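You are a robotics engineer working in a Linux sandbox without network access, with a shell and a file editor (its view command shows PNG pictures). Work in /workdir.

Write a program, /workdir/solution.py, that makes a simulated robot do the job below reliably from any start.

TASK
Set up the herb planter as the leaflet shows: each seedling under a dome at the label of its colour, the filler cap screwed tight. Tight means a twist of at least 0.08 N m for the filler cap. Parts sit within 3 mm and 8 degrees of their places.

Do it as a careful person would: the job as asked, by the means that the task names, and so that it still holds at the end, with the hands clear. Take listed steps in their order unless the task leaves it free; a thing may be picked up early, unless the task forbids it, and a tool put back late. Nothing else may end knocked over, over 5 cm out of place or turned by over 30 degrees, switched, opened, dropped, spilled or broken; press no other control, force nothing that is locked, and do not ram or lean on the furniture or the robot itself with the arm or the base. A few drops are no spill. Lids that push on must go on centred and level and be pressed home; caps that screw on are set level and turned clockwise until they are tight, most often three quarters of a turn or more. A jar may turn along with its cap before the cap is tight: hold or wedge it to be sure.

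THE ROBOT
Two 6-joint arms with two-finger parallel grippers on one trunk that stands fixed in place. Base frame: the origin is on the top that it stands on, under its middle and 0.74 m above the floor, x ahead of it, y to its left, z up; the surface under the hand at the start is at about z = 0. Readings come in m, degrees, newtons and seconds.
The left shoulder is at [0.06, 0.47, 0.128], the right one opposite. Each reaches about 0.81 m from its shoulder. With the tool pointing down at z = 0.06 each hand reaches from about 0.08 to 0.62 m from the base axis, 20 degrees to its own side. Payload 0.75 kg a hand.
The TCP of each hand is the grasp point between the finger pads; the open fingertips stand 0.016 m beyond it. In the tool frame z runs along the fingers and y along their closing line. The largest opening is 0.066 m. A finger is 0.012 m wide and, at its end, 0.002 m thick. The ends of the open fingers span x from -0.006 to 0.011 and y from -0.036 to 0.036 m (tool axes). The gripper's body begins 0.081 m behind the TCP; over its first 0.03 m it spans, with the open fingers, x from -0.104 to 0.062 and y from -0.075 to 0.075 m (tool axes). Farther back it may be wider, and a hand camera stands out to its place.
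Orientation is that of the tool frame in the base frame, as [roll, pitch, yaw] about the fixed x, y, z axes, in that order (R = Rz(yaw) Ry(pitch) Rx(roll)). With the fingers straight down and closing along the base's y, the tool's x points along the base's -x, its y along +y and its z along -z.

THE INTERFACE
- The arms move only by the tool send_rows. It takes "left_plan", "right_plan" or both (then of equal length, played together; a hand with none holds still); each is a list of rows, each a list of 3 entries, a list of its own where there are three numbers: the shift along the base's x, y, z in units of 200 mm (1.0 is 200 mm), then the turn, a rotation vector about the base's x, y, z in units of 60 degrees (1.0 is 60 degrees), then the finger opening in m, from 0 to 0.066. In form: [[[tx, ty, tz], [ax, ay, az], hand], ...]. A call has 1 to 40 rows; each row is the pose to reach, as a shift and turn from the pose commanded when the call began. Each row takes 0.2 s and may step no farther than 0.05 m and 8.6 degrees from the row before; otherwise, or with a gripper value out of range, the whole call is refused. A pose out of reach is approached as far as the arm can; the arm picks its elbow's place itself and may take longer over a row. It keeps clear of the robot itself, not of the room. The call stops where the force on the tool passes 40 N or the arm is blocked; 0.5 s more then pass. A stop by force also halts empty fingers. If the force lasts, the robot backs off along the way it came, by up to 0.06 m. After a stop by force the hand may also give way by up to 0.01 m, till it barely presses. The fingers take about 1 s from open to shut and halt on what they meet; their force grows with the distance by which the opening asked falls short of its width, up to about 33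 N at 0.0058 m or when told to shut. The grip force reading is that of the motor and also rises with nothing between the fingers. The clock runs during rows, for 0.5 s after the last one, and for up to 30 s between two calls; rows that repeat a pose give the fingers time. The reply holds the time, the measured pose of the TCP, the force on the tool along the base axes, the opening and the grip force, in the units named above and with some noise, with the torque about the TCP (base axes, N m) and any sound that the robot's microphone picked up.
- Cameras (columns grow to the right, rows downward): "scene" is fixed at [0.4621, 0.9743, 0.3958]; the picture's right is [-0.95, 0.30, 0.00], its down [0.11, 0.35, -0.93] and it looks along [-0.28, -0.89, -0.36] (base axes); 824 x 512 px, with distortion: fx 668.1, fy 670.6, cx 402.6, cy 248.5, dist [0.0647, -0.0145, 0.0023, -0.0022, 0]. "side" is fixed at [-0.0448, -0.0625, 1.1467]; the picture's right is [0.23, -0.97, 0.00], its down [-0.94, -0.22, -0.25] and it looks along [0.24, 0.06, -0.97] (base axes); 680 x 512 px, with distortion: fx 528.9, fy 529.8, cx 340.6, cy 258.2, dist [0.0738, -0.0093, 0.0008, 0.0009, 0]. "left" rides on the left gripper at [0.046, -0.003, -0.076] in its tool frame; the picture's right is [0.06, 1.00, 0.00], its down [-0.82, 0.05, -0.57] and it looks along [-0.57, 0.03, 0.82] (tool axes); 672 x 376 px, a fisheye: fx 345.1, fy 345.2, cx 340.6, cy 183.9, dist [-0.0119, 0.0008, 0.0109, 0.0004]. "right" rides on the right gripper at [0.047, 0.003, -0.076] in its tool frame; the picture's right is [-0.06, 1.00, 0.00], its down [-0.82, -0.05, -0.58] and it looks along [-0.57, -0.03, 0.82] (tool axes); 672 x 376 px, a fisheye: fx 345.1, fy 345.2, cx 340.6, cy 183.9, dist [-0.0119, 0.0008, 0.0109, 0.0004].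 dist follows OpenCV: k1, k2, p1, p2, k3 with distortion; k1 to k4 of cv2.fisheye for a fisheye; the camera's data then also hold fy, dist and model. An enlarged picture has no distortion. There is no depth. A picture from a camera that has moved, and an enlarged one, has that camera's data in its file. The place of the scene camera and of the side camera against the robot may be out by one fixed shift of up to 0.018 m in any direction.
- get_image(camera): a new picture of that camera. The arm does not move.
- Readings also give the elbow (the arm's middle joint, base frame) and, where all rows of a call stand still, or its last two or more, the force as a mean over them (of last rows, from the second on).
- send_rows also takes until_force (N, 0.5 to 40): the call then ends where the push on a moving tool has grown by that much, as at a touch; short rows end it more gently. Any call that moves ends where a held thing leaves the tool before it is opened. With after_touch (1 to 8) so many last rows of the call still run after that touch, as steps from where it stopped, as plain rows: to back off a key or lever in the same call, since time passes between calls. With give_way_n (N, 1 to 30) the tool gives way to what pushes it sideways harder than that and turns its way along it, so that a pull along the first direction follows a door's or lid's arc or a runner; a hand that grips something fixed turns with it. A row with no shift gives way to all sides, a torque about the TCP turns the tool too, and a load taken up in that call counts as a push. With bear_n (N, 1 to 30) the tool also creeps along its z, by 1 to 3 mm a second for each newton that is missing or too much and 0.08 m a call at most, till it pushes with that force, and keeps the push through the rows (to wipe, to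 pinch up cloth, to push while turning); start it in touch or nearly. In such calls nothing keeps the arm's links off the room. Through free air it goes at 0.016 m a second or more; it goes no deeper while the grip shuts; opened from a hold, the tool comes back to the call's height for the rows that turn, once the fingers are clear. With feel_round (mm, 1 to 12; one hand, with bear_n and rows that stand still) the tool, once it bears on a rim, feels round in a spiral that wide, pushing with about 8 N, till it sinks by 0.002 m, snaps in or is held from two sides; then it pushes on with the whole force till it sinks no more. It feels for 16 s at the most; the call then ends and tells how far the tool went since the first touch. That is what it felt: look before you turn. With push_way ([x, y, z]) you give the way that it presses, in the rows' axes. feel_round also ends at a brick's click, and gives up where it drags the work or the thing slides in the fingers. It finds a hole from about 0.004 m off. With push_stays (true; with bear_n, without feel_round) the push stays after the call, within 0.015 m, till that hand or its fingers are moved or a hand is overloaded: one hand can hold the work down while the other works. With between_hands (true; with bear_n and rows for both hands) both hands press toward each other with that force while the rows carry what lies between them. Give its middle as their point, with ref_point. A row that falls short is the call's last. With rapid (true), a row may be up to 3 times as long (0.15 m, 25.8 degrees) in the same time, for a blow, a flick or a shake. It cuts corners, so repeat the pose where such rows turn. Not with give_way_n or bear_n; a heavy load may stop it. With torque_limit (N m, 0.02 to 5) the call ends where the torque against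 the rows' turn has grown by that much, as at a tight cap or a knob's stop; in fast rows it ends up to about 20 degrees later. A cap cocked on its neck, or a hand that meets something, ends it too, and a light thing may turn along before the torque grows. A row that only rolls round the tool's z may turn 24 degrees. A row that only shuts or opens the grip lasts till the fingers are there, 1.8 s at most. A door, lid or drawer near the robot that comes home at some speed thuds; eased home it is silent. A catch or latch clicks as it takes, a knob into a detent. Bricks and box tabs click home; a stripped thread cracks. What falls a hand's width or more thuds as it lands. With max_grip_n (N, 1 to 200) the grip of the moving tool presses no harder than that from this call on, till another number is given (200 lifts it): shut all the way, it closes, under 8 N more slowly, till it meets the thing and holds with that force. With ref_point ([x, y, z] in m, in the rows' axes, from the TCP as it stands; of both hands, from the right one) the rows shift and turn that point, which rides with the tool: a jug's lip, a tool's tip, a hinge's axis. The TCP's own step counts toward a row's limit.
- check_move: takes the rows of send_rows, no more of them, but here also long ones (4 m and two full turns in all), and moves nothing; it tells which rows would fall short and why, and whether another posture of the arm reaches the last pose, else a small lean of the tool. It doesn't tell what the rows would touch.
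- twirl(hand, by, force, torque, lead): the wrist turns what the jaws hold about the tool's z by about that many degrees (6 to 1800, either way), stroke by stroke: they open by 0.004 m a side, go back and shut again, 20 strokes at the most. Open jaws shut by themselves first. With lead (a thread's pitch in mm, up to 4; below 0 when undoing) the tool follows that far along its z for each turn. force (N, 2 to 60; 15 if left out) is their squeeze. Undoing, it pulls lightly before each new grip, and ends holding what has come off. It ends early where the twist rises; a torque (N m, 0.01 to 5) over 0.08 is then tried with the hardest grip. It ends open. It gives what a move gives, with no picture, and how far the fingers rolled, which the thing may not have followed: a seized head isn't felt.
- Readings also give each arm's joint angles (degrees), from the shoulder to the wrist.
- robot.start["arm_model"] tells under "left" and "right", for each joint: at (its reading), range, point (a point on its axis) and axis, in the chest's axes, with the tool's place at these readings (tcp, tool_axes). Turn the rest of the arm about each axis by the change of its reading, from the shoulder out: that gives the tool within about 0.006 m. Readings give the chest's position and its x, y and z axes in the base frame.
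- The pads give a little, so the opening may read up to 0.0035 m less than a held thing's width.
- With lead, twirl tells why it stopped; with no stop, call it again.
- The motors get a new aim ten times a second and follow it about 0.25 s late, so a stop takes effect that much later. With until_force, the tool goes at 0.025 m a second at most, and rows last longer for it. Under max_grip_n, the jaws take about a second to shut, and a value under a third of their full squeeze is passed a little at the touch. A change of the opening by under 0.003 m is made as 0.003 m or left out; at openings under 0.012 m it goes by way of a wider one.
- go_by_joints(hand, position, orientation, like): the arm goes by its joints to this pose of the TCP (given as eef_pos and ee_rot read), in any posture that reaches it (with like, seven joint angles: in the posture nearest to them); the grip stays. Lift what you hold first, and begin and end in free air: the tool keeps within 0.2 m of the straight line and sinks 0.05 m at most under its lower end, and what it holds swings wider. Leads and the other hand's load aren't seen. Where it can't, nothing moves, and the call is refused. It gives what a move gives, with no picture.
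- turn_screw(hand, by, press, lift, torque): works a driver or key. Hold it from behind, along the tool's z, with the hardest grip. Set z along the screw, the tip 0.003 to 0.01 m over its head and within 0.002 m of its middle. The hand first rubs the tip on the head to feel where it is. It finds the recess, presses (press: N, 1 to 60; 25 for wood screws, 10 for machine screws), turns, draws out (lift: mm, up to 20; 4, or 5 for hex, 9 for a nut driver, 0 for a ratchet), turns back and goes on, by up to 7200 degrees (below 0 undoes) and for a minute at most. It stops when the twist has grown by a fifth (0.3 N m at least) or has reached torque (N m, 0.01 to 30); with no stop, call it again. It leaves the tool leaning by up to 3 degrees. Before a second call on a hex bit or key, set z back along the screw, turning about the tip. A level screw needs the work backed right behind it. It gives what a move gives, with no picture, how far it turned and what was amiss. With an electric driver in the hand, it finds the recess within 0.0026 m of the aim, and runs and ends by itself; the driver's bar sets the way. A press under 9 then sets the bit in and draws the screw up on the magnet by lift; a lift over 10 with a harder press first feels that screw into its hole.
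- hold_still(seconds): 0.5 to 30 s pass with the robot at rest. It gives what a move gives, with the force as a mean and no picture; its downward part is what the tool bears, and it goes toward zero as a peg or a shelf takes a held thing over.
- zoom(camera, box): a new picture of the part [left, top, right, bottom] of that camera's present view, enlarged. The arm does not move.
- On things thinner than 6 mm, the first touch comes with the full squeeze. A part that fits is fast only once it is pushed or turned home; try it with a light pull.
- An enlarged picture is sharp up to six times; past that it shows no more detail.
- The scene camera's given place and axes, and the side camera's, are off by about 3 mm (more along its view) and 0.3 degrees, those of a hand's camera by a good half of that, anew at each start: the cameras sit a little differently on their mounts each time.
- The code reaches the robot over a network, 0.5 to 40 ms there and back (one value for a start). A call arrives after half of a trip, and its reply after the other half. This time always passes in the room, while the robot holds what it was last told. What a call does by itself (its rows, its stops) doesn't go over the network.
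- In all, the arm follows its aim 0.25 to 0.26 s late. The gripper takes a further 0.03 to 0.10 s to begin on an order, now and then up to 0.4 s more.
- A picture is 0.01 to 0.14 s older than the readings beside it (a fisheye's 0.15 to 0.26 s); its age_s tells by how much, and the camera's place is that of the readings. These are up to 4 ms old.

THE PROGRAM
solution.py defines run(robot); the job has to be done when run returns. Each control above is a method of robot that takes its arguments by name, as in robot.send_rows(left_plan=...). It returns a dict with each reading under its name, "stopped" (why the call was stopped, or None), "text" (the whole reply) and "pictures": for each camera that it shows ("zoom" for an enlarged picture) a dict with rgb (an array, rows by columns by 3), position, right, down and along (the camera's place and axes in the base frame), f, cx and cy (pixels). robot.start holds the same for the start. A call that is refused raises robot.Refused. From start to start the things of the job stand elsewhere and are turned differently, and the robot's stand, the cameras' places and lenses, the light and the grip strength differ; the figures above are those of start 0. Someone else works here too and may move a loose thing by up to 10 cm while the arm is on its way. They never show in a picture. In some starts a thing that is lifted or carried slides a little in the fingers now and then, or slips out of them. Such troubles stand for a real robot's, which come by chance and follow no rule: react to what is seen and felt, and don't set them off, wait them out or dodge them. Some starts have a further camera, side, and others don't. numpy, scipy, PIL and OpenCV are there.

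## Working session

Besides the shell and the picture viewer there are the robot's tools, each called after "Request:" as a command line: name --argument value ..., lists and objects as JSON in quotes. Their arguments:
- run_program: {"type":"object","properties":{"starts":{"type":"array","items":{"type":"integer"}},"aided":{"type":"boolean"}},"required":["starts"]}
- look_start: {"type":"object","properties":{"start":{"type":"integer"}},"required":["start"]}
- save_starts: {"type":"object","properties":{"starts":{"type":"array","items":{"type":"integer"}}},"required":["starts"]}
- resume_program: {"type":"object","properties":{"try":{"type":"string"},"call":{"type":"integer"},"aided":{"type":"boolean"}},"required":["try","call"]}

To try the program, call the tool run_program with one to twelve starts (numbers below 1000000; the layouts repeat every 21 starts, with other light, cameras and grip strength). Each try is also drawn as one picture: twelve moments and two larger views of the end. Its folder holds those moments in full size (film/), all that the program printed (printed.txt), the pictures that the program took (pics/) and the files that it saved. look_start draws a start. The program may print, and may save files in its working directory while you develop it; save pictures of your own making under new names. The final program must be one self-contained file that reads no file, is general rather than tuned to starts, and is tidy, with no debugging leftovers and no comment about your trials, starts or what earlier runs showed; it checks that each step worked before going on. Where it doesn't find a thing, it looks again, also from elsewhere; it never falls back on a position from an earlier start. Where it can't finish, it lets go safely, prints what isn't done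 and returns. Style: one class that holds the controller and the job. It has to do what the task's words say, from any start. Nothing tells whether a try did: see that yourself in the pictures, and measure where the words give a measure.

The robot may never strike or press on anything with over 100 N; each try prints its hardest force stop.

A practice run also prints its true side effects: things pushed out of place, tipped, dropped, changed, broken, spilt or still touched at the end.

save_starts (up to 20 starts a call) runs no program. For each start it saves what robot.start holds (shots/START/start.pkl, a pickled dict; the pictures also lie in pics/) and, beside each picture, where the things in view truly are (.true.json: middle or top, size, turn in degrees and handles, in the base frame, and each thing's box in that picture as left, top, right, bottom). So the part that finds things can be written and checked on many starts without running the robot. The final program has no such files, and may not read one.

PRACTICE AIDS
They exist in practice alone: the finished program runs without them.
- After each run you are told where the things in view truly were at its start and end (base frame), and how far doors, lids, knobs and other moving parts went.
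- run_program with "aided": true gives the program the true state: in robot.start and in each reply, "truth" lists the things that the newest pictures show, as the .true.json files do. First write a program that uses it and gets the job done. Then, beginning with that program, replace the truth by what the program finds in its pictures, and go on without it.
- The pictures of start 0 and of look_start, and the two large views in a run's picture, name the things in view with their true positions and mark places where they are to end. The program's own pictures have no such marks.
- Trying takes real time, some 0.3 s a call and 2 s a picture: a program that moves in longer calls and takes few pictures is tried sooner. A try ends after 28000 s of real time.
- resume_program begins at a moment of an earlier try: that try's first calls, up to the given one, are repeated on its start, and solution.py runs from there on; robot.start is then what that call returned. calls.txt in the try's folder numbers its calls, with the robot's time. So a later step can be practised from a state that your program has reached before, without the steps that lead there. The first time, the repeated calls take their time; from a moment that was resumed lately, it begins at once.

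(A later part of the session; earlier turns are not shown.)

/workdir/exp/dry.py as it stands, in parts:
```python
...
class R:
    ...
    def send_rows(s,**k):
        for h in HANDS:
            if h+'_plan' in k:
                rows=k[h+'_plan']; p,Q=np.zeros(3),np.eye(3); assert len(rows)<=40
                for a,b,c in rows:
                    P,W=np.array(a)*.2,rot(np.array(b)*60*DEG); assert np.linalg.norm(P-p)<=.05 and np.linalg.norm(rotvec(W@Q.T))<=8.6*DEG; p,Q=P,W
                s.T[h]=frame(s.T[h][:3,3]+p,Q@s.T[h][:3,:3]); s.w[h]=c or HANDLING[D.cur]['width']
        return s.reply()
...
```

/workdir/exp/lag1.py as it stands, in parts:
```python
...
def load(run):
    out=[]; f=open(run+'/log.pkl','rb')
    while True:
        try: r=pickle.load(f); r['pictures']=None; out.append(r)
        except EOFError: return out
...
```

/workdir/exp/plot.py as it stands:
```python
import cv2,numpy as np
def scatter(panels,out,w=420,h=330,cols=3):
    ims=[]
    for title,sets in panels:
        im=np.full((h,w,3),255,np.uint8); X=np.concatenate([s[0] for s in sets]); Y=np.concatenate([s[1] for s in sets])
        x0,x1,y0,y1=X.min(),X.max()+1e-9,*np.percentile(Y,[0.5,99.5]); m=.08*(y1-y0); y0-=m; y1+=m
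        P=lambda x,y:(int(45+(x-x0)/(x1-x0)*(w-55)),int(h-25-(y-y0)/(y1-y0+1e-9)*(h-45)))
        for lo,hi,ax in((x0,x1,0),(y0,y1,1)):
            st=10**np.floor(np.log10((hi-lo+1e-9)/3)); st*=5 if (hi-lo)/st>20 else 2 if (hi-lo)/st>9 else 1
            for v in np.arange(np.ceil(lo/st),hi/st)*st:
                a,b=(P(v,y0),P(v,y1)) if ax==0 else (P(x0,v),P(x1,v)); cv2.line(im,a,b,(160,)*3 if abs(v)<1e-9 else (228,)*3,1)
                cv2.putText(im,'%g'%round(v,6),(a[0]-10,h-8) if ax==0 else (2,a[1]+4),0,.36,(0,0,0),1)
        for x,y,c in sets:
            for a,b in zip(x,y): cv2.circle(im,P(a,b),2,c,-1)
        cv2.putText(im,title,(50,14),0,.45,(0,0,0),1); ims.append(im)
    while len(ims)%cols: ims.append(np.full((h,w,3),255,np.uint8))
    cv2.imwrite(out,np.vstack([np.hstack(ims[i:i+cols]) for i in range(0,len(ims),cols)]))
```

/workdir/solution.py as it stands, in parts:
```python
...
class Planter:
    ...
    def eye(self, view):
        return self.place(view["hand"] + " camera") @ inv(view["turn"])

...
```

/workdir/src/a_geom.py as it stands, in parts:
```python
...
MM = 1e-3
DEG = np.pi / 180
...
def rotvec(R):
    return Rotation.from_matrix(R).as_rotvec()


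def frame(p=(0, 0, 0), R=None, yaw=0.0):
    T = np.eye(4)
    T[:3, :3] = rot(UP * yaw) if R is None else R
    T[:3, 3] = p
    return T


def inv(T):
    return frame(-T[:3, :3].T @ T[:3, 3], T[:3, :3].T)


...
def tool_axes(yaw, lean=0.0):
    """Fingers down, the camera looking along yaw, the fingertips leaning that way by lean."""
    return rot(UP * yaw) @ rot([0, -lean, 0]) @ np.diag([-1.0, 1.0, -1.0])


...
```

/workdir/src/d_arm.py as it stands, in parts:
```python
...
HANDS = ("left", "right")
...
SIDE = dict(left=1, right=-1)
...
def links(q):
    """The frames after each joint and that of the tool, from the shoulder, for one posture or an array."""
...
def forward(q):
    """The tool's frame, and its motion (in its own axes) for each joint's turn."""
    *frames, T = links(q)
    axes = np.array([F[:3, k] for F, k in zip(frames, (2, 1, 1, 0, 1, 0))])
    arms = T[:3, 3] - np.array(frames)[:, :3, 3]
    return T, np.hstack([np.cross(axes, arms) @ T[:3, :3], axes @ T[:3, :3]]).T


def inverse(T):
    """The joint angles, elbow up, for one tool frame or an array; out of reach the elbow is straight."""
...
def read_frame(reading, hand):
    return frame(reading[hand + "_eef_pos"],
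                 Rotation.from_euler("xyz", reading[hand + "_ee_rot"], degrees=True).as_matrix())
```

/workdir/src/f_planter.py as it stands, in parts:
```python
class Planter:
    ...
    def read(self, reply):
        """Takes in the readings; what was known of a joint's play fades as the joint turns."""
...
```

```bash
cd /workdir; cat > exp/stair.py <<'E'
import pickle
def run(robot):
    log=[]; S={h:frame([.06,.47*SIDE[h],.128]) for h in HANDS}
    aim={h:frame((inv(S[h])@read_frame(robot.start,h))[:3,3],tool_axes(0)) for h in HANDS}
    def keep(tag,r): log.append(dict(tag=tag,aim={h:aim[h].copy() for h in HANDS},**{k:v for k,v in r.items() if k not in('pictures','text','truth')}))
    keep('start',robot.start)
    def go(tag,qs,n=1,hold=1):
        plans={}
        for h in HANDS:
            T0=aim[h]; path=[links(q)[-1] for q in np.linspace(inverse(T0),qs[h],n+1)[1:]]; path+=path[-1:]*hold; aim[h]=path[-1]
            plans[h+'_plan']=[[((T-T0)[:3,3]/.2).tolist(),(rotvec(T[:3,:3]@T0[:3,:3].T)/(60*DEG)).tolist(),.066] for T in path]
        keep(tag,robot.send_rows(**plans))
    def pose(h,x,y,z,yaw): return inverse(inv(S[h])@frame([x,y,z],tool_axes(yaw*DEG)))
    go('to',dict(left=pose('left',.3,.44,.3,0),right=pose('right',.3,-.44,.3,0)),25)
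    q=dict(left=pose('left',.3,.44,.2,0),right=pose('right',.4,-.15,.22,40)); go('to',q,25)
    for k in range(8): keep('rest',robot.hold_still(seconds=[1,1,2,4,8,16,30,30][k]))
    for j in range(6):
        st=[.15,.3,.2,.15,.15,.15][j]*DEG
        for s in [1]*7+[-1]*14+[1]*9+[-1]*2:
            for h in HANDS: q[h]=q[h]+np.eye(6)[j]*st*s
            go('stair%d'%j,q)
        keep('rest',robot.hold_still(seconds=20))
    rng=np.random.default_rng(1); mid=dict(q)
    for k in range(70):
        size=rng.choice([.5,1.5,4])*DEG
        for h in HANDS: q[h]=np.clip(q[h]+rng.uniform(-1,1,6)*size,mid[h]-4*DEG,mid[h]+4*DEG)
        go('random',q,int(rng.choice([2,5])),int(rng.choice([1,2])))
        if k%3==0: keep('rest',robot.hold_still(seconds=1))
    pickle.dump(log,open('stair.pkl','wb'))
E
cat src/a_geom.py src/b_parts.py src/d_arm.py exp/stair.py > solution.py; python3 -c "import solution"
```

```text
(no output)
```

Request:
run_program --starts '[0,4]' --aided true

```text
start 0: the program ran to its end; ended at 551 s after 302 calls; force stops 0; side effects: none; picture: runs/009_start0/film.png
truly, at the start (base frame, m): planter tank middle [0.218, 0.074, 0.035], turned -94.0 degrees; level float middle [0.525, -0.233, 0.045], turned 39.0 degrees; planter deck middle [0.384, 0.065, 0.021], turned -91.0 degrees; planting cup middle [0.071, 0.277, 0.024], turned -131.0 degrees; basil seedling middle [0.31, 0.299, 0.044], turned -90.0 degrees; seedling dome middle [0.275, -0.158, 0.035], turned -106.0 degrees; planting cup middle [0.178, 0.311, 0.024], turned 155.0 degrees; shiso seedling middle [0.328, 0.536, 0.04], turned -144.0 degrees; seedling dome middle [0.171, -0.136, 0.035], turned -81.0 degrees; planting cup middle [0.217, 0.411, 0.024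], turned 12.0 degrees; chive seedling middle [0.31, 0.45, 0.044], turned -136.0 degrees; seedling dome middle [0.051, -0.32, 0.035], turned -74.0 degrees; lamp post middle [0.289, -0.376, 0.084], turned -126.0 degrees; lamp hood middle [0.423, 0.374, 0.015], turned -91.0 degrees; filler cap middle [0.367, -0.197, 0.008], turned -136.0 degrees; post holder middle [0.289, -0.376, 0.014], turned -126.0 degrees
truly, at the end (base frame, m): planter tank middle [0.218, 0.074, 0.035], turned -94.0 degrees; level float middle [0.525, -0.233, 0.045], turned 39.0 degrees; planter deck middle [0.384, 0.065, 0.021], turned -91.0 degrees; planting cup middle [0.071, 0.277, 0.024], turned -131.0 degrees; basil seedling middle [0.31, 0.299, 0.044], turned -90.0 degrees; seedling dome middle [0.275, -0.158, 0.035], turned -106.0 degrees; planting cup middle [0.178, 0.311, 0.024], turned 155.0 degrees; shiso seedling middle [0.328, 0.536, 0.04], turned -144.0 degrees; seedling dome middle [0.171, -0.136, 0.035], turned -81.0 degrees; planting cup middle [0.217, 0.411, 0.024], turned 12.0 degrees; chive seedling middle [0.31, 0.45, 0.044], turned -136.0 degrees; seedling dome middle [0.051, -0.32, 0.035], turned -74.0 degrees; lamp post middle [0.289, -0.376, 0.084], turned -126.0 degrees; lamp hood middle [0.423, 0.374, 0.015], turned -91.0 degrees; filler cap middle [0.367, -0.197, 0.008], turned -136.0 degrees; seedling holder middle [0.31, 0.374, 0.012], turned -90.0 degrees

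start 4: the program ran to its end; ended at 549 s after 302 calls; force stops 0; side effects: none; picture: runs/009_start4/film.png
truly, at the start (base frame, m): planter tank middle [0.175, -0.021, 0.035], turned 106.0 degrees; level float middle [0.447, -0.395, 0.045], turned -35.0 degrees; planter deck middle [0.401, -0.071, 0.021], turned -87.0 degrees; planting cup middle [0.117, 0.22, 0.024], turned -64.0 degrees; basil seedling middle [0.338, 0.149, 0.044], turned -93.0 degrees; seedling dome middle [0.215, -0.247, 0.035], turned 33.0 degrees; planting cup middle [0.155, 0.361, 0.024], turned 86.0 degrees; shiso seedling middle [0.445, 0.328, 0.04], turned 164.0 degrees; seedling dome middle [0.303, -0.311, 0.035], turned 84.0 degrees; planting cup middle [0.227, 0.275, 0.024], turned -76.0 degrees; chive seedling middle [0.342, 0.224, 0.044], turned -23.0 degrees; seedling dome middle [0.208, -0.373, 0.035], turned 152.0 degrees; lamp post middle [0.341, -0.514, 0.084], turned -55.0 degrees; lamp hood middle [0.567, 0.302, 0.015], turned 85.0 degrees; filler cap middle [0.384, -0.385, 0.008], turned -162.0 degrees; seedling holder middle [0.342, 0.224, 0.012], turned -93.0 degrees
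truly, at the end (base frame, m): planter tank middle [0.175, -0.021, 0.035], turned 106.0 degrees; level float middle [0.447, -0.395, 0.045], turned -35.0 degrees; planter deck middle [0.401, -0.071, 0.021], turned -87.0 degrees; planting cup middle [0.117, 0.22, 0.024], turned -64.0 degrees; basil seedling middle [0.338, 0.149, 0.044], turned -93.0 degrees; seedling dome middle [0.215, -0.247, 0.035], turned 33.0 degrees; planting cup middle [0.155, 0.361, 0.024], turned 86.0 degrees; shiso seedling middle [0.445, 0.328, 0.04], turned 164.0 degrees; seedling dome middle [0.303, -0.311, 0.035], turned 84.0 degrees; planting cup middle [0.227, 0.275, 0.024], turned -76.0 degrees; chive seedling middle [0.342, 0.224, 0.044], turned -23.0 degrees; seedling dome middle [0.208, -0.373, 0.035], turned 152.0 degrees; lamp post middle [0.341, -0.514, 0.084], turned -55.0 degrees; lamp hood middle [0.567, 0.302, 0.015], turned 85.0 degrees; filler cap middle [0.384, -0.385, 0.008], turned -162.0 degrees; planter leaflet middle [0.621, -0.093, 0.133], turned -89.0 degrees
```

```bash
cd /workdir; cat > exp/stair2.py <<'E'
exec(open('/workdir/exp/lag3.py').read().split("if __name__=='__main__':\n  panels")[0])
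def get(run,h):
    L=pickle.load(open(run+'/stair.pkl','rb')); S=frame([.06,.47*SIDE[h],.128])
    return dict(tag=np.array([r['tag'] for r in L]),t=np.array([r['t'] for r in L]),a=np.array([inverse(r['aim'][h]) for r in L])/DEG,q=np.array([inverse(inv(S)@read_frame(r,h)) for r in L])/DEG,
      qj=np.array([r[h+'_joint angles'] for r in L])[:,[0,1,3,4,5,6]],F=np.array([r.get(h+'_mean force',r[h+'_contact_force']) for r in L]),M=np.array([r[h+'_ft_torque'] for r in L]))
if __name__=='__main__':
  D=get('runs/009_start0','right')
  for k in range(0,11): print(D['tag'][k],'%.1f'%D['t'][k],D['a'][k]-D['q'][k],D['F'][k],D['M'][k])
  for j in(0,1,2,4):
    for k in np.flatnonzero(D['tag']=='stair%d'%j)[:26]: print(j,'%.2f %.2f %.1f'%(D['a'][k,j],D['q'][k,j],D['qj'][k,j]),D['a'][k]-D['q'][k],D['F'][k],D['M'][k])
E
python3 exp/stair2.py
```

```text
start 0.0 [-0.06 -0.46  0.51  0.10 -0.76  0.03] [-0.50 -0.80 -0.60] [-0.04 -0.08  0.02]
to 5.9 [ 0.15 -1.34  0.23  0.01 -0.50  0.25] [ 0.10 -1.60 -9.00] [ 0.08 -0.31  0.02]
to 11.6 [ 0.26 -0.55  0.77 -0.06 -1.23 -0.05] [-7.00 -8.20 -3.70] [-0.26  0.13 -0.04]
rest 13.1 [ 0.23 -0.53  0.75 -0.05 -1.12 -0.07] [-6.88 -6.97 -2.68] [-0.29  0.13 -0.10]
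rest 14.6 [ 0.23 -0.58  0.83 -0.05 -1.15 -0.08] [-6.33 -6.47 -1.92] [-0.27  0.17 -0.05]
rest 17.1 [ 0.19 -0.52  0.70 -0.05 -0.98 -0.02] [-5.36 -5.73 -1.68] [-0.19  0.12 -0.05]
rest 21.7 [ 0.16 -0.60  0.81 -0.05 -1.01 -0.05] [-4.29 -4.56 -1.01] [-0.15  0.10 -0.01]
rest 30.2 [ 0.11 -0.73  0.98 -0.05 -1.04 -0.10] [-4.35 -4.40 -1.33] [-0.03 -0.08 -0.05]
rest 46.7 [ 0.16 -0.92  1.18 -0.15 -1.05  0.04] [-4.39 -4.12 -1.59] [-0.03 -0.04 -0.01]
rest 77.2 [ 0.11 -1.07  1.19 -0.16 -1.11 -0.02] [-1.77 -1.62 -0.28] [ 0.02  0.03 -0.04]
rest 107.7 [ 0.15 -1.03  0.95 -0.16 -0.91  0.13] [-0.87 -0.74 -0.10] [-0.02  0.03 -0.03]
0 43.41 43.12 43.2 [ 0.30 -1.03  0.92 -0.16 -0.89  0.13] [ 2.50  1.20  1.70] [-0.11  0.08 -0.01]
0 43.56 43.44 43.4 [ 0.12 -1.08  0.96  0.14 -0.89  0.04] [ 3.20  4.20  4.50] [-0.19  0.28  0.00]
0 43.71 43.55 43.6 [ 0.17 -1.11  1.06  0.14 -0.95  0.04] [ 7.90  7.20  7.70] [-0.16  0.27 -0.02]
0 43.86 43.67 43.7 [ 0.20 -1.10  1.00  0.15 -0.91  0.12] [ 7.70  7.40  6.60] [-0.22  0.28  0.06]
0 44.01 43.86 43.9 [ 0.16 -1.12  0.97  0.14 -0.86  0.03] [-1.30 -2.80 -1.20] [ 0.04 -0.12 -0.05]
0 44.16 43.95 44.0 [ 0.22 -1.11  0.96  0.14 -0.86  0.04] [ 1.60 -0.80  0.40] [ 0.04 -0.12 -0.03]
0 44.31 44.17 44.2 [ 0.14 -1.11  1.00  0.14 -0.89  0.01] [-1.50 -1.30 -0.70] [ 0.07 -0.12  0.04]
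0 44.16 44.17 44.2 [-0.01 -1.11  1.00  0.14 -0.89  0.01] [-2.60 -1.40 -0.60] [ 0.10 -0.13  0.01]
0 44.01 44.18 44.2 [-0.16 -1.09  0.94  0.14 -0.86  0.01] [ 0.90  1.30  1.60] [ 0.01 -0.06  0.02]
0 43.86 44.10 44.1 [-0.24 -1.08  0.92  0.15 -0.85  0.08] [ 0.30  1.10  0.70] [ 0.13 -0.18 -0.05]
0 43.71 43.91 43.9 [-0.20 -1.07  0.86  0.15 -0.80  0.07] [ 0.10  1.10  0.10] [ 0.03 -0.12  0.02]
0 43.56 43.68 43.7 [-0.12 -1.18  1.06  0.14 -0.99  0.10] [ 0.80  1.40  1.20] [-0.02 -0.12 -0.03]
0 43.41 43.57 43.6 [-0.16 -1.12  0.91  0.14 -0.90  0.11] [-4.20 -3.40 -3.70] [ 0.19 -0.29  0.02]
0 43.26 43.35 43.4 [-0.09 -1.12  0.95  0.14 -0.94  0.23] [ 4.10  5.00  3.80] [-0.17  0.07 -0.02]
0 43.11 43.21 43.2 [-0.10 -1.11  0.92 -0.05 -0.81  0.14] [ 6.90  7.90  4.60] [-0.22  0.17  0.00]
0 42.96 43.07 43.1 [-0.11 -1.12  0.89 -0.05 -0.77  0.18] [ 9.60  9.50  6.40] [-0.27  0.16  0.03]
0 42.81 42.89 42.9 [-0.08 -1.10  0.81 -0.05 -0.71  0.17] [ 9.10  8.90  6.40] [-0.29  0.17  0.00]
0 42.66 42.88 42.9 [-0.22 -1.16  0.86  0.24 -0.72 -0.08] [ 8.30  8.00  5.70] [-0.13  0.28  0.02]
0 42.51 42.87 42.9 [-0.36 -1.14  0.78  0.24 -0.66 -0.07] [ 7.60  8.40  6.00] [-0.11  0.25  0.01]
0 42.36 42.71 42.7 [-0.35 -1.15  0.73  0.24 -0.69 -0.02] [ 6.00  6.30  4.30] [ 0.01  0.10 -0.03]
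0 42.21 42.50 42.5 [-0.28 -1.16  0.78  0.24 -0.74  0.10] [ 0.70  0.90 -0.10] [ 0.10  0.01  0.00]
0 42.36 42.49 42.5 [-0.12 -1.14  0.75  0.24 -0.73  0.11] [ 2.30  1.40 -0.20] [ 0.08  0.05 -0.04]
0 42.51 42.50 42.5 [ 0.02 -1.12  0.70  0.24 -0.70  0.10] [ 6.20  5.10  3.20] [ 0.00  0.16  0.04]
0 42.66 42.62 42.6 [ 0.05 -1.18  0.77  0.24 -0.71 -0.02] [ 4.50  1.90  2.20] [ 0.06  0.06  0.04]
0 42.81 42.71 42.7 [ 0.10 -1.12  0.68  0.24 -0.68 -0.11] [ 3.50  2.20  1.70] [ 0.01  0.07  0.05]
0 42.96 42.71 42.7 [ 0.25 -1.06  0.57  0.04 -0.61  0.06] [ 8.80  6.30  5.00] [-0.28  0.13 -0.03]
1 22.56 23.21 23.3 [-0.05 -0.64  0.40  0.14 -0.47  0.07] [-2.00 -1.60  0.70] [-0.06  0.01  0.01]
1 22.86 23.26 23.3 [-0.05 -0.40  0.49  0.24 -0.61  0.08] [-6.40 -7.30 -3.00] [ 0.27 -0.18  0.07]
1 23.16 23.45 23.6 [-0.05 -0.29  0.43  0.02 -0.64  0.06] [-11.70 -10.50  -6.80] [ 0.18 -0.31 -0.03]
1 23.46 23.49 23.6 [-0.05 -0.03  0.40  0.03 -0.47  0.05] [ 1.20  1.90  5.60] [-0.24  0.20 -0.01]
1 23.76 23.95 24.1 [-0.05 -0.18  0.45  0.10 -0.57  0.07] [-8.00 -6.50 -2.20] [ 0.17 -0.18 -0.02]
1 24.06 24.12 24.2 [-0.04 -0.06  0.46  0.09 -0.51  0.07] [-2.40 -2.30  2.80] [-0.24  0.21 -0.01]
1 24.36 24.48 24.7 [-0.04 -0.12  0.35  0.07 -0.54  0.07] [-8.30 -7.10 -1.80] [ 0.21 -0.22 -0.04]
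1 24.06 24.46 24.6 [-0.03 -0.40  0.28  0.07 -0.49  0.08] [ 4.20  4.30  5.50] [-0.22  0.21 -0.01]
1 23.76 24.46 24.7 [-0.03 -0.70  0.28  0.07 -0.49  0.08] [-5.40 -4.70 -3.80] [ 0.22 -0.26  0.03]
1 23.46 24.53 24.7 [-0.01 -1.06  0.50  0.06 -0.74  0.10] [ 5.70  5.70  4.10] [-0.19  0.32  0.02]
1 23.16 24.49 24.7 [-0.01 -1.33  0.46  0.06 -0.74  0.10] [-2.70 -2.40 -4.70] [ 0.28 -0.17  0.01]
1 22.86 24.59 24.6 [-0.02 -1.73  0.72  0.06 -0.89  0.09] [ 0.20  0.60 -2.10] [-0.17  0.01 -0.04]
1 22.56 24.57 24.6 [-0.02 -2.00  0.73  0.06 -0.93 -0.00] [-3.80 -2.40 -7.00] [ 0.18 -0.30 -0.03]
1 22.26 24.52 24.6 [-0.01 -2.26  0.70  0.07 -0.75 -0.00] [ 11.40  10.80   2.50] [-0.20  0.28  0.01]
1 21.96 24.42 24.5 [-0.01 -2.46  0.59  0.07 -0.63  0.01] [ 6.80  5.60 -3.30] [ 0.23 -0.13  0.03]
1 21.66 24.23 24.3 [ 0.00 -2.57  0.69  0.08 -0.83  0.01] [ 3.00  2.60 -5.80] [ 0.31 -0.16  0.03]
1 21.36 23.76 23.8 [ 0.02 -2.39  0.69  0.01 -0.80  0.12] [ 10.40  10.50   1.30] [-0.11  0.24  0.03]
1 21.06 23.52 23.7 [ 0.01 -2.46  0.59  0.02 -0.73  0.12] [ 5.20  4.30 -3.90] [ 0.13 -0.08  0.05]
1 20.76 23.06 23.2 [ 0.00 -2.30  0.64  0.05 -0.74  0.11] [ 10.00   9.30   1.00] [ 0.07  0.04  0.05]
1 20.46 22.61 22.7 [ 0.04 -2.15  0.59 -0.03 -0.74  0.14] [ 11.00   9.10   2.60] [ 0.07  0.06  0.03]
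1 20.16 22.52 22.6 [ 0.04 -2.36  0.64 -0.02 -0.78  0.13] [ 6.20  6.90 -2.10] [ 0.00  0.09  0.01]
1 20.46 22.43 22.6 [ 0.02 -1.97  0.63  0.00 -0.46  0.02] [ 4.60  4.80 -2.00] [ 0.12 -0.28 -0.06]
1 20.76 22.42 22.5 [ 0.02 -1.65  0.65  0.00 -0.49  0.12] [ 4.30  4.40  0.70] [ 0.26 -0.11  0.02]
1 21.06 22.37 22.5 [ 0.03 -1.31  0.52  0.00 -0.41  0.13] [ 14.90  12.70   8.40] [-0.15  0.32  0.04]
1 21.36 22.38 22.5 [-0.01 -1.02  0.55  0.09 -0.64  0.10] [-4.60 -4.40 -4.20] [ 0.18 -0.27  0.00]
1 21.66 22.38 22.5 [-0.01 -0.72  0.57  0.09 -0.66  0.10] [-2.50 -2.80 -1.80] [-0.04 -0.05 -0.02]
2 60.87 60.04 59.9 [-0.01 -0.82  0.83  0.15 -0.72  0.01] [ 7.20  7.00  6.90] [-0.23  0.21 -0.02]
2 61.07 60.11 59.9 [-0.02 -0.79  0.96  0.25 -0.69  0.01] [ 0.00  0.00  0.70] [ 0.29 -0.21  0.03]
2 61.27 60.11 60.0 [-0.03 -0.82  1.17  0.24 -0.77  0.01] [ 6.90  6.10  7.50] [-0.01  0.16  0.02]
2 61.47 60.18 60.1 [-0.01 -0.88  1.29  0.03 -0.81  0.10] [ 6.60  7.00  6.00] [ 0.00 -0.14 -0.01]
2 61.67 60.71 60.6 [-0.03 -0.82  0.96  0.11 -0.75 -0.02] [ 8.40  8.00  7.00] [-0.31  0.17 -0.03]
2 61.87 60.83 60.6 [ 0.00 -0.77  1.04  0.11 -0.67  0.02] [ 6.30  5.50  7.20] [ 0.04  0.03  0.01]
2 62.07 61.05 61.0 [-0.01 -0.84  1.02  0.19 -0.80  0.02] [ 8.50  7.80  8.50] [-0.17  0.24  0.03]
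2 61.87 61.10 61.0 [-0.01 -0.83  0.77  0.19 -0.76  0.02] [ 4.50  3.60  4.20] [-0.01  0.11  0.00]
2 61.67 61.13 61.0 [-0.02 -0.81  0.55  0.19 -0.75  0.01] [-6.40 -6.10 -4.50] [ 0.28 -0.17  0.04]
2 61.47 61.08 61.0 [-0.01 -0.84  0.40 -0.02 -0.86  0.09] [-4.20 -3.60 -2.80] [-0.23  0.15 -0.03]
2 61.27 61.07 60.9 [ 0.01 -0.82  0.20 -0.01 -0.78  0.11] [-4.50 -3.40 -2.80] [-0.17  0.31  0.03]
2 61.07 60.61 60.6 [ 0.00 -0.91  0.47  0.01 -0.86  0.10] [-13.30 -12.60  -9.50] [ 0.25 -0.20  0.05]
2 60.87 60.64 60.6 [ 0.02 -0.86  0.24  0.01 -0.78  0.12] [-4.50 -5.10 -3.00] [-0.17  0.28  0.00]
2 60.67 60.28 60.1 [-0.01 -0.87  0.39  0.03 -0.73  0.10] [-13.00 -12.90 -10.50] [ 0.26 -0.19  0.03]
2 60.47 60.12 60.1 [ 0.02 -0.92  0.35  0.04 -0.74  0.12] [-2.90 -2.70 -1.10] [-0.11  0.26  0.05]
2 60.27 60.26 60.0 [-0.01 -0.81  0.01  0.04 -0.60  0.09] [-9.20 -9.90 -8.70] [ 0.20 -0.13  0.02]
2 60.07 59.92 59.8 [-0.04 -0.85  0.16  0.16 -0.72  0.09] [-10.90 -12.70 -10.30] [ 0.23 -0.15  0.03]
2 59.87 59.51 59.5 [-0.03 -0.93  0.36  0.17 -0.84  0.10] [-7.40 -8.10 -5.40] [ 0.10 -0.01  0.06]
2 59.67 59.50 59.4 [-0.02 -0.88  0.17  0.17 -0.80  0.10] [-4.70 -5.20 -3.60] [-0.13  0.19  0.07]
2 59.47 59.19 59.0 [-0.03 -0.88  0.29  0.19 -0.82  0.10] [-11.90 -12.20  -9.40] [ 0.28 -0.21  0.01]
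2 59.27 58.81 58.7 [-0.02 -0.94  0.47  0.21 -0.84  0.11] [-13.60 -13.00 -10.30] [ 0.14 -0.08  0.01]
2 59.47 58.91 58.7 [-0.02 -0.87  0.56  0.22 -0.60  0.11] [ 5.60  5.10  4.40] [-0.17  0.27  0.04]
2 59.67 58.82 58.8 [-0.02 -0.95  0.85  0.21 -0.71  0.11] [ 5.60  4.90  4.20] [-0.03 -0.03 -0.01]
2 59.87 59.20 59.0 [-0.07 -0.86  0.67  0.31 -0.53  0.07] [ 10.40   9.20   8.00] [-0.26  0.20  0.00]
2 60.07 59.31 59.3 [-0.08 -0.93  0.77  0.30 -0.45  0.06] [ 10.60   9.00   8.00] [-0.27  0.21  0.01]
2 60.27 59.39 59.3 [ 0.01 -0.88  0.89  0.08 -0.71  0.12] [-0.40 -1.60 -0.90] [ 0.26 -0.21  0.00]
4 97.21 97.87 97.9 [ 0.04 -0.93  0.73  0.14 -0.66  0.06] [ 9.60  8.50  7.20] [-0.22  0.20  0.01]
4 97.36 97.84 97.9 [ 0.05 -0.91  0.68  0.14 -0.48  0.07] [ 5.20  4.70  4.10] [-0.04 -0.04 -0.02]
4 97.51 97.88 97.9 [ 0.03 -1.00  0.60  0.13 -0.36  0.05] [ 4.80  4.30  2.60] [ 0.04 -0.11  0.01]
4 97.66 97.85 97.9 [ 0.02 -0.98  0.55  0.13 -0.18 -0.06] [ 8.00  9.00  5.50] [ 0.01 -0.11  0.00]
4 97.81 98.23 98.4 [ 0.03 -0.85  0.30  0.20 -0.42 -0.04] [-0.90 -0.30 -0.60] [ 0.08 -0.13  0.00]
4 97.96 98.36 98.4 [ 0.04 -0.93  0.41  0.20 -0.39 -0.03] [ 6.20  5.70  3.90] [-0.07  0.00  0.01]
4 98.11 98.61 98.7 [ 0.04 -0.94  0.47  0.19 -0.50 -0.03] [-0.50 -0.30 -1.80] [ 0.17 -0.22  0.01]
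4 97.96 98.62 98.7 [ 0.04 -0.92  0.47  0.19 -0.66 -0.03] [-4.20 -3.30 -4.20] [ 0.17 -0.26  0.06]
4 97.81 98.67 98.7 [ 0.03 -0.94  0.54  0.19 -0.86 -0.04] [-10.10 -10.70  -8.20] [ 0.13 -0.21 -0.02]
4 97.66 98.72 98.8 [ 0.03 -0.95  0.59  0.19 -1.05 -0.04] [-12.00 -11.50  -9.50] [ 0.18 -0.26  0.02]
4 97.51 98.64 98.6 [ 0.03 -1.02  0.68  0.19 -1.13 -0.04] [-8.30 -8.40 -5.50] [-0.11  0.28  0.03]
4 97.36 98.55 98.6 [ 0.03 -0.97  0.65  0.20 -1.19 -0.04] [-7.30 -7.00 -4.80] [-0.13  0.24  0.04]
4 97.21 98.58 98.6 [ 0.02 -0.99  0.70  0.20 -1.37  0.05] [-6.70 -7.50 -4.80] [-0.11  0.24  0.03]
4 97.06 97.70 97.8 [ 0.01 -0.90  0.52  0.24 -0.64  0.04] [ 5.30  5.10  4.40] [-0.28  0.19 -0.01]
4 96.91 97.72 97.8 [ 0.01 -0.93  0.58  0.24 -0.81  0.04] [ 0.80 -0.30  1.90] [-0.21  0.12 -0.03]
4 96.76 97.74 97.8 [ 0.01 -0.93  0.60  0.24 -0.98  0.04] [-6.90 -6.50 -4.60] [-0.12  0.01  0.01]
4 96.61 97.79 97.8 [ 0.01 -0.97  0.68  0.24 -1.17  0.04] [-7.00 -5.70 -4.20] [-0.09  0.02  0.01]
4 96.46 97.54 97.6 [ 0.00 -0.95  0.71  0.26 -1.07  0.04] [-4.60 -3.60 -1.70] [-0.17  0.31  0.05]
4 96.31 97.57 97.6 [-0.01 -0.97  0.76  0.26 -1.25  0.03] [-3.30 -3.60 -2.20] [-0.17  0.26  0.06]
4 96.16 97.64 97.6 [-0.01 -1.03  0.89  0.26 -1.47  0.02] [ -9.70 -11.00  -6.90] [ 0.01  0.06  0.04]
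4 96.01 96.54 96.7 [-0.01 -0.93  0.69  0.22 -0.52  0.02] [-0.20 -1.50 -1.00] [ 0.15 -0.25  0.01]
4 96.16 96.66 96.7 [-0.01 -0.99  0.77  0.21 -0.49  0.01] [ 3.50  2.00  2.70] [ 0.13 -0.16  0.01]
4 96.31 96.64 96.7 [-0.01 -0.99  0.75  0.21 -0.32  0.01] [ 3.10  2.60  1.90] [ 0.09 -0.17 -0.04]
4 96.46 97.59 97.6 [-0.03 -1.06  0.87  0.06 -1.12 -0.02] [-10.40  -9.40  -7.90] [ 0.17 -0.30  0.04]
4 96.61 97.46 97.6 [-0.03 -0.97  0.76  0.07 -0.84 -0.02] [-2.20 -1.40 -0.10] [-0.11 -0.02  0.01]
4 96.76 97.41 97.5 [-0.02 -0.95  0.69  0.07 -0.64 -0.01] [ 6.80  6.40  5.50] [-0.21  0.11 -0.01]
```

```bash
cd /workdir; cat > exp/stair3.py <<'E'
exec(open('/workdir/exp/stair2.py').read().split("if __name__=='__main__':\n  D=")[0])
panels=[]
for run,h in(('runs/009_start0','right'),('runs/009_start0','left'),('runs/009_start4','right')):
    D=get(run,h); sg=np.sign(np.median(D['qj']*D['q'],0)); qj=D['qj']*sg
    for j in range(6):
        k=np.flatnonzero(D['tag']=='stair%d'%j); panels.append((f'{h} {j}: q vs aim',[(D['a'][k[a:b],j]-D['a'][k[0],j],qj[k[a:b],j]-D['a'][k[0],j],c) for a,b,c in((0,7,(0,0,255)),(7,21,(255,0,0)),(21,30,(0,160,0)),(30,32,(0,0,0)))]))
scatter(panels,'tmp/lag.png',w=300,h=260,cols=6)
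D=get('runs/009_start0','left')
for k in np.flatnonzero(D['tag']=='stair1')[:22]: print(D['qj'][k],D['q'][k],D['F'][k],D['M'][k])
E
python3 exp/stair3.py
```

```text
[  7.00 -21.90 117.40  -0.10  84.90   7.00] [ -7.05 -22.07 117.59   0.06  84.79  -7.06] [-1.60  0.50 -2.00] [ 0.01 -0.24  0.03]
[  7.00 -21.80 117.40  -0.10  85.00   7.00] [ -7.01 -21.97 117.59   0.04  84.89  -7.02] [-4.70  0.90 -0.80] [ 0.01 -0.19 -0.01]
[  7.00 -21.60 117.40  -0.10  85.00   7.00] [ -7.07 -21.62 117.50   0.10  84.94  -7.08] [-5.90  0.80 -3.10] [-0.02 -0.23  0.00]
[  7.00 -21.20 117.40  -0.10  85.00   7.00] [ -7.05 -21.32 117.50   0.06  84.93  -7.06] [-5.30  1.50 -0.30] [-0.02  0.02 -0.01]
[  7.10 -20.90 117.40  -0.10  85.00   7.00] [ -7.04 -21.01 117.47   0.03  84.96  -7.04] [-5.40  1.00 -2.40] [-0.05 -0.26  0.02]
[  7.10 -20.70 117.40  -0.10  85.00   7.00] [ -7.04 -20.79 117.52   0.10  84.90  -7.05] [-4.40  1.70  1.10] [ 0.02  0.12 -0.04]
[  7.10 -20.40 117.40  -0.10  85.00   7.00] [ -7.04 -20.46 117.48   0.07  84.90  -7.05] [-4.10  0.00 -0.80] [-0.05 -0.26  0.02]
[  7.10 -20.40 117.40   0.00  85.00   7.00] [ -7.04 -20.43 117.46   0.05  85.00  -7.04] [-0.30  0.40  0.80] [ 0.10  0.13 -0.01]
[  7.10 -20.30 117.40   0.00  85.20   7.00] [ -7.09 -20.45 117.50   0.04  85.08  -7.09] [-2.60 -0.60 -4.20] [ 0.07 -0.33 -0.05]
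[  7.10 -20.40 117.40   0.10  85.20   7.00] [ -7.08 -20.44 117.46  -0.06  85.08  -7.07] [ 0.10  0.50 -3.40] [ 0.08 -0.24  0.04]
[  7.10 -20.40 117.30   0.00  85.20   7.10] [ -7.15 -20.43 117.44   0.04  85.11  -7.15] [ 6.90  0.40  0.80] [-0.04  0.28 -0.02]
[  7.20 -20.40 117.30   0.00  85.20   7.10] [ -7.16 -20.50 117.48   0.05  85.05  -7.16] [ 3.60  0.70 -3.30] [-0.08 -0.03 -0.01]
[  7.20 -20.80 117.30  -0.10  85.20   7.10] [ -7.27 -20.90 117.44   0.10  85.09  -7.27] [ 7.00 -0.60 -1.50] [-0.09 -0.04  0.00]
[  7.20 -20.90 117.30  -0.10  85.20   7.10] [ -7.28 -20.98 117.42   0.11  85.08  -7.28] [ 5.40  0.20 -4.30] [-0.12 -0.30 -0.02]
[  7.20 -21.30 117.30  -0.10  85.20   7.10] [ -7.13 -21.38 117.40   0.06  85.10  -7.14] [ 6.60 -0.10 -2.20] [-0.08 -0.05 -0.03]
[  7.20 -21.70 117.30  -0.10  85.20   7.10] [ -7.13 -21.70 117.39   0.10  85.13  -7.14] [ 6.40  0.40 -2.30] [-0.09 -0.03 -0.01]
[  7.20 -21.70 117.30  -0.10  85.20   7.10] [ -7.16 -21.79 117.38   0.11  85.12  -7.17] [ 4.40  0.40 -3.00] [-0.13 -0.26 -0.02]
[  7.20 -22.10 117.30  -0.10  85.20   7.10] [ -7.20 -22.21 117.36   0.16  85.17  -7.21] [ 5.00  0.90 -2.10] [-0.06  0.00 -0.02]
[  7.20 -22.50 117.30  -0.20  85.20   7.10] [ -7.13 -22.67 117.36   0.12  85.12  -7.14] [ 6.60  1.60 -2.80] [-0.08 -0.02  0.01]
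[  7.10 -22.90 117.20   0.10  85.20   7.00] [ -7.01 -22.91 117.31  -0.15  85.18  -6.90] [ 6.70 -1.60  0.40] [ 0.11  0.16  0.01]
[  7.10 -23.20 117.20   0.00  85.20   7.00] [ -7.11 -23.32 117.32  -0.00  85.19  -7.00] [ 8.30 -0.80  1.80] [ 0.02  0.33 -0.02]
[  7.30 -23.30 117.20  -0.20  85.20   7.20] [ -7.31 -23.35 117.33   0.21  85.14  -7.22] [ 1.40  1.00 -2.20] [-0.10 -0.05 -0.03]
```

View /workdir/tmp/lag.png

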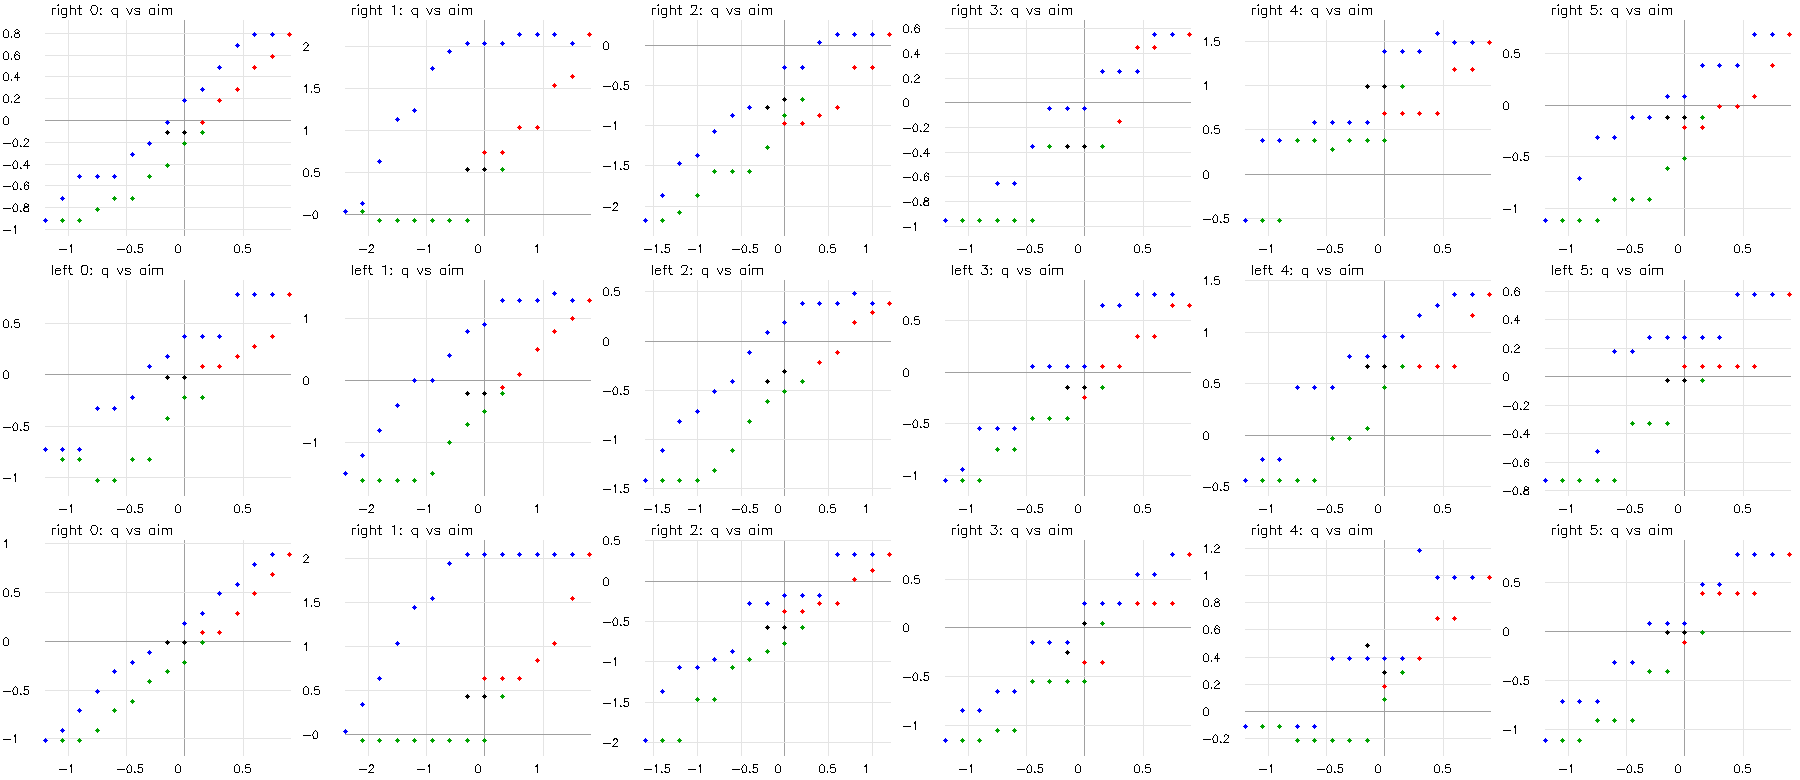

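```bash
cd /workdir; cat > exp/stair4.py <<'E'
exec(open('/workdir/exp/stair2.py').read().split("if __name__=='__main__':\n  D=")[0])
panels=[]
for run,h in(('runs/009_start0','right'),('runs/009_start0','left'),('runs/009_start4','right')):
    D=get(run,h); sg=np.sign(np.sum((D['qj']-D['qj'].mean(0))*(D['q']-D['q'].mean(0)),0)); qj=D['qj']*sg
    k=np.flatnonzero(D['tag']=='random'); k2=k[D['tag'][np.minimum(k+1,len(qj)-1)]=='rest']
    for j in range(6):
        panels.append((f'{h} {j}: lag vs step',[((D['a'][k]-D['a'][k-1])[:,j],(D['a']-qj)[k,j],(0,0,255)),((D['a'][k2]-D['a'][k2-1])[:,j],(D['a']-qj)[k2+1,j],(255,0,0))]))
scatter(panels,'tmp/lag.png',w=300,h=260,cols=6)
E
python3 exp/stair4.py
```

```text
(no output)
```

View /workdir/tmp/lag.png

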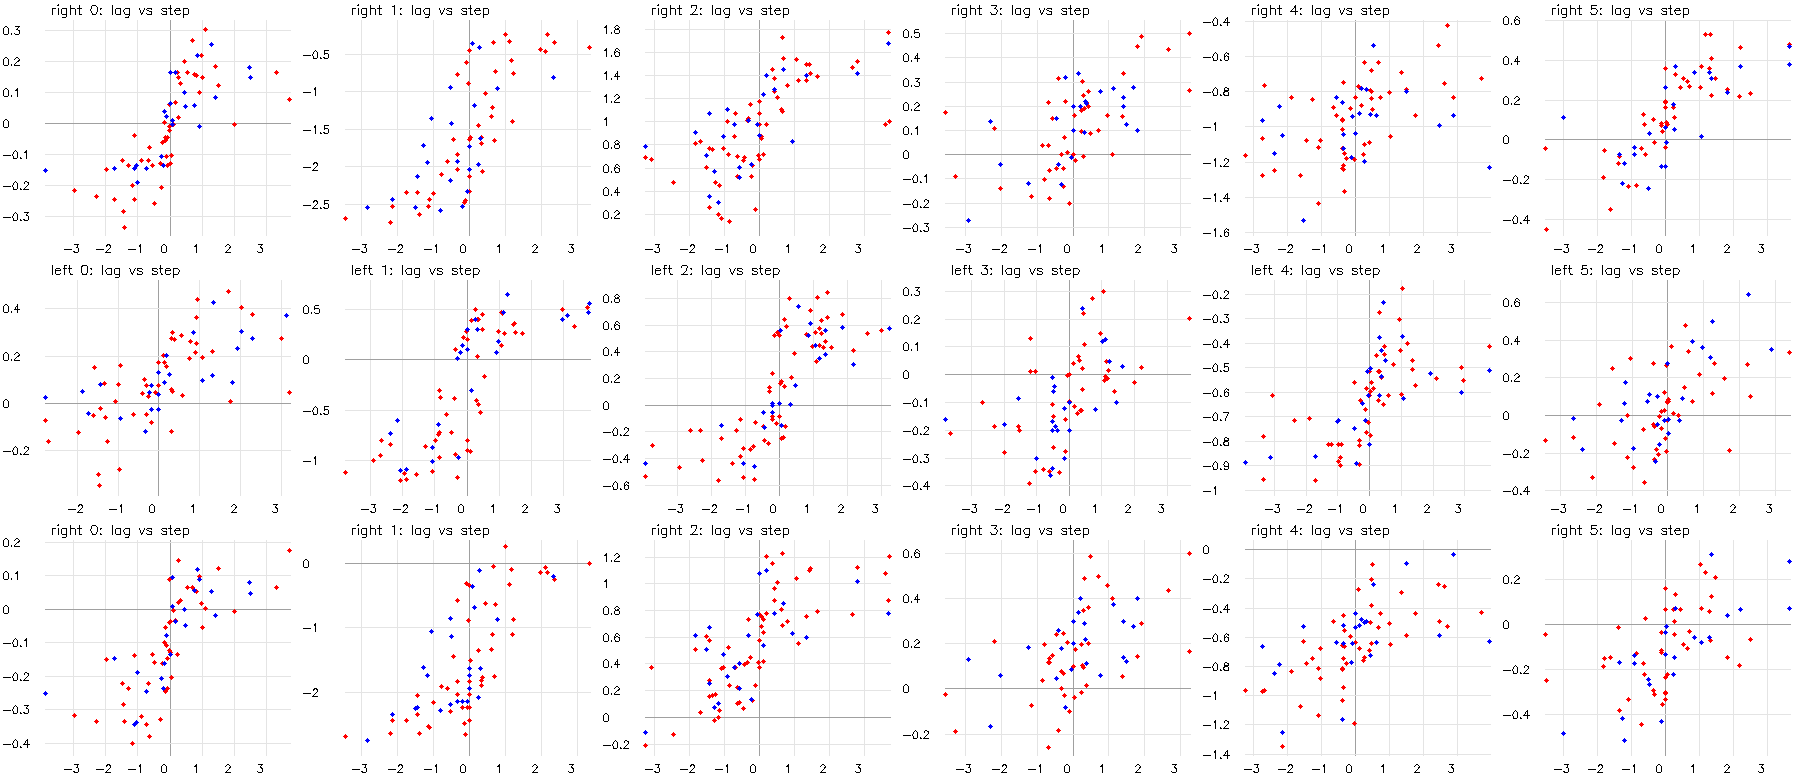

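```bash
cd /workdir; cat > exp/stair5.py <<'E'
exec(open('/workdir/exp/stair2.py').read().split("if __name__=='__main__':\n  D=")[0])
panels=[]
for run in('runs/009_start0','runs/009_start4'):
  for h in HANDS:
    D=get(run,h); k=np.flatnonzero((D['tag']=='random')|np.char.startswith(D['tag'],'stair')); a=D['a'][k]; q=D['q'][k]; q0=D['q'][k-1]
    J=np.array([forward(x*DEG)[1] for x in q]); Rm=np.array([forward(x*DEG)[0][:3,:3] for x in q])
    def err(x):
        p=np.clip(q0,a-x[:6]-np.abs(x[6:]),a-x[:6]+np.abs(x[6:])); e=np.einsum('nij,nj->ni',J,(q-p)*DEG); return np.c_[np.einsum('nij,nj->ni',Rm,e[:,:3])/MM,np.einsum('nij,nj->ni',Rm,e[:,3:])/DEG]
    x=least_squares(lambda x:(err(x)/[.6,.6,.6,.2,.2,.2]).ravel(),np.r_[np.median(a-q,0),.1,.8,.3,.1,.1,.1],loss='soft_l1').x; e=err(x); r=D['tag'][k]=='random'
    print(run,h,'centre',x[:6],'fric',np.abs(x[6:]),'\n  rms random',np.sqrt((e[r]**2).mean(0)),'max',np.abs(e[r]).max(0),'stairs',np.sqrt((e[~r]**2).mean(0)))
    w=np.arctan2(*links(q[0]*DEG)[-1][[1,0],3]); rad=e[:,0]*np.cos(w)+e[:,1]*np.sin(w); tan=-e[:,0]*np.sin(w)+e[:,1]*np.cos(w)
    panels+=[(h+' rad/z',[(rad[r],e[r,2],(0,0,255)),(rad[~r],e[~r,2],(255,0,0))]),(h+' rad/tan',[(rad[r],tan[r],(0,0,255)),(rad[~r],tan[~r],(255,0,0))])]
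scatter(panels,'tmp/lag.png',w=350,h=300,cols=4)
E
python3 exp/stair5.py
```

```text
runs/009_start0 left centre [ 0.01 -0.19  0.03 -0.03 -0.57 -0.00] fric [ 0.20  0.70  0.47  0.12  0.20  0.15] 
  rms random [ 0.56  0.51  0.50  0.13  0.15  0.15] max [ 1.56  1.42  1.52  0.33  0.42  0.42] stairs [ 0.28  0.34  0.23  0.08  0.09  0.10]
runs/009_start0 right centre [ 0.01 -1.31  0.74  0.10 -0.78  0.07] fric [ 0.16  1.03  0.43  0.11  0.20  0.23] 
  rms random [ 0.55  0.51  1.16  0.17  0.18  0.13] max [ 1.79  1.47  3.14  0.43  0.45  0.36] stairs [ 0.36  0.36  0.47  0.11  0.11  0.07]
runs/009_start4 left centre [-0.15 -0.11  0.38  0.15 -0.78 -0.12] fric [ 0.15  0.70  0.35  0.16  0.27  0.21] 
  rms random [ 0.44  0.41  0.61  0.12  0.14  0.15] max [ 1.71  1.44  1.89  0.35  0.34  0.39] stairs [ 0.21  0.27  0.26  0.07  0.07  0.08]
runs/009_start4 right centre [-0.06 -1.17  0.37  0.10 -0.47 -0.12] fric [ 0.15  1.14  0.36  0.13  0.21  0.17] 
  rms random [ 0.52  0.51  1.14  0.16  0.19  0.12] max [ 1.70  1.42  3.81  0.50  0.76  0.29] stairs [ 0.36  0.32  0.50  0.09  0.10  0.07]
```

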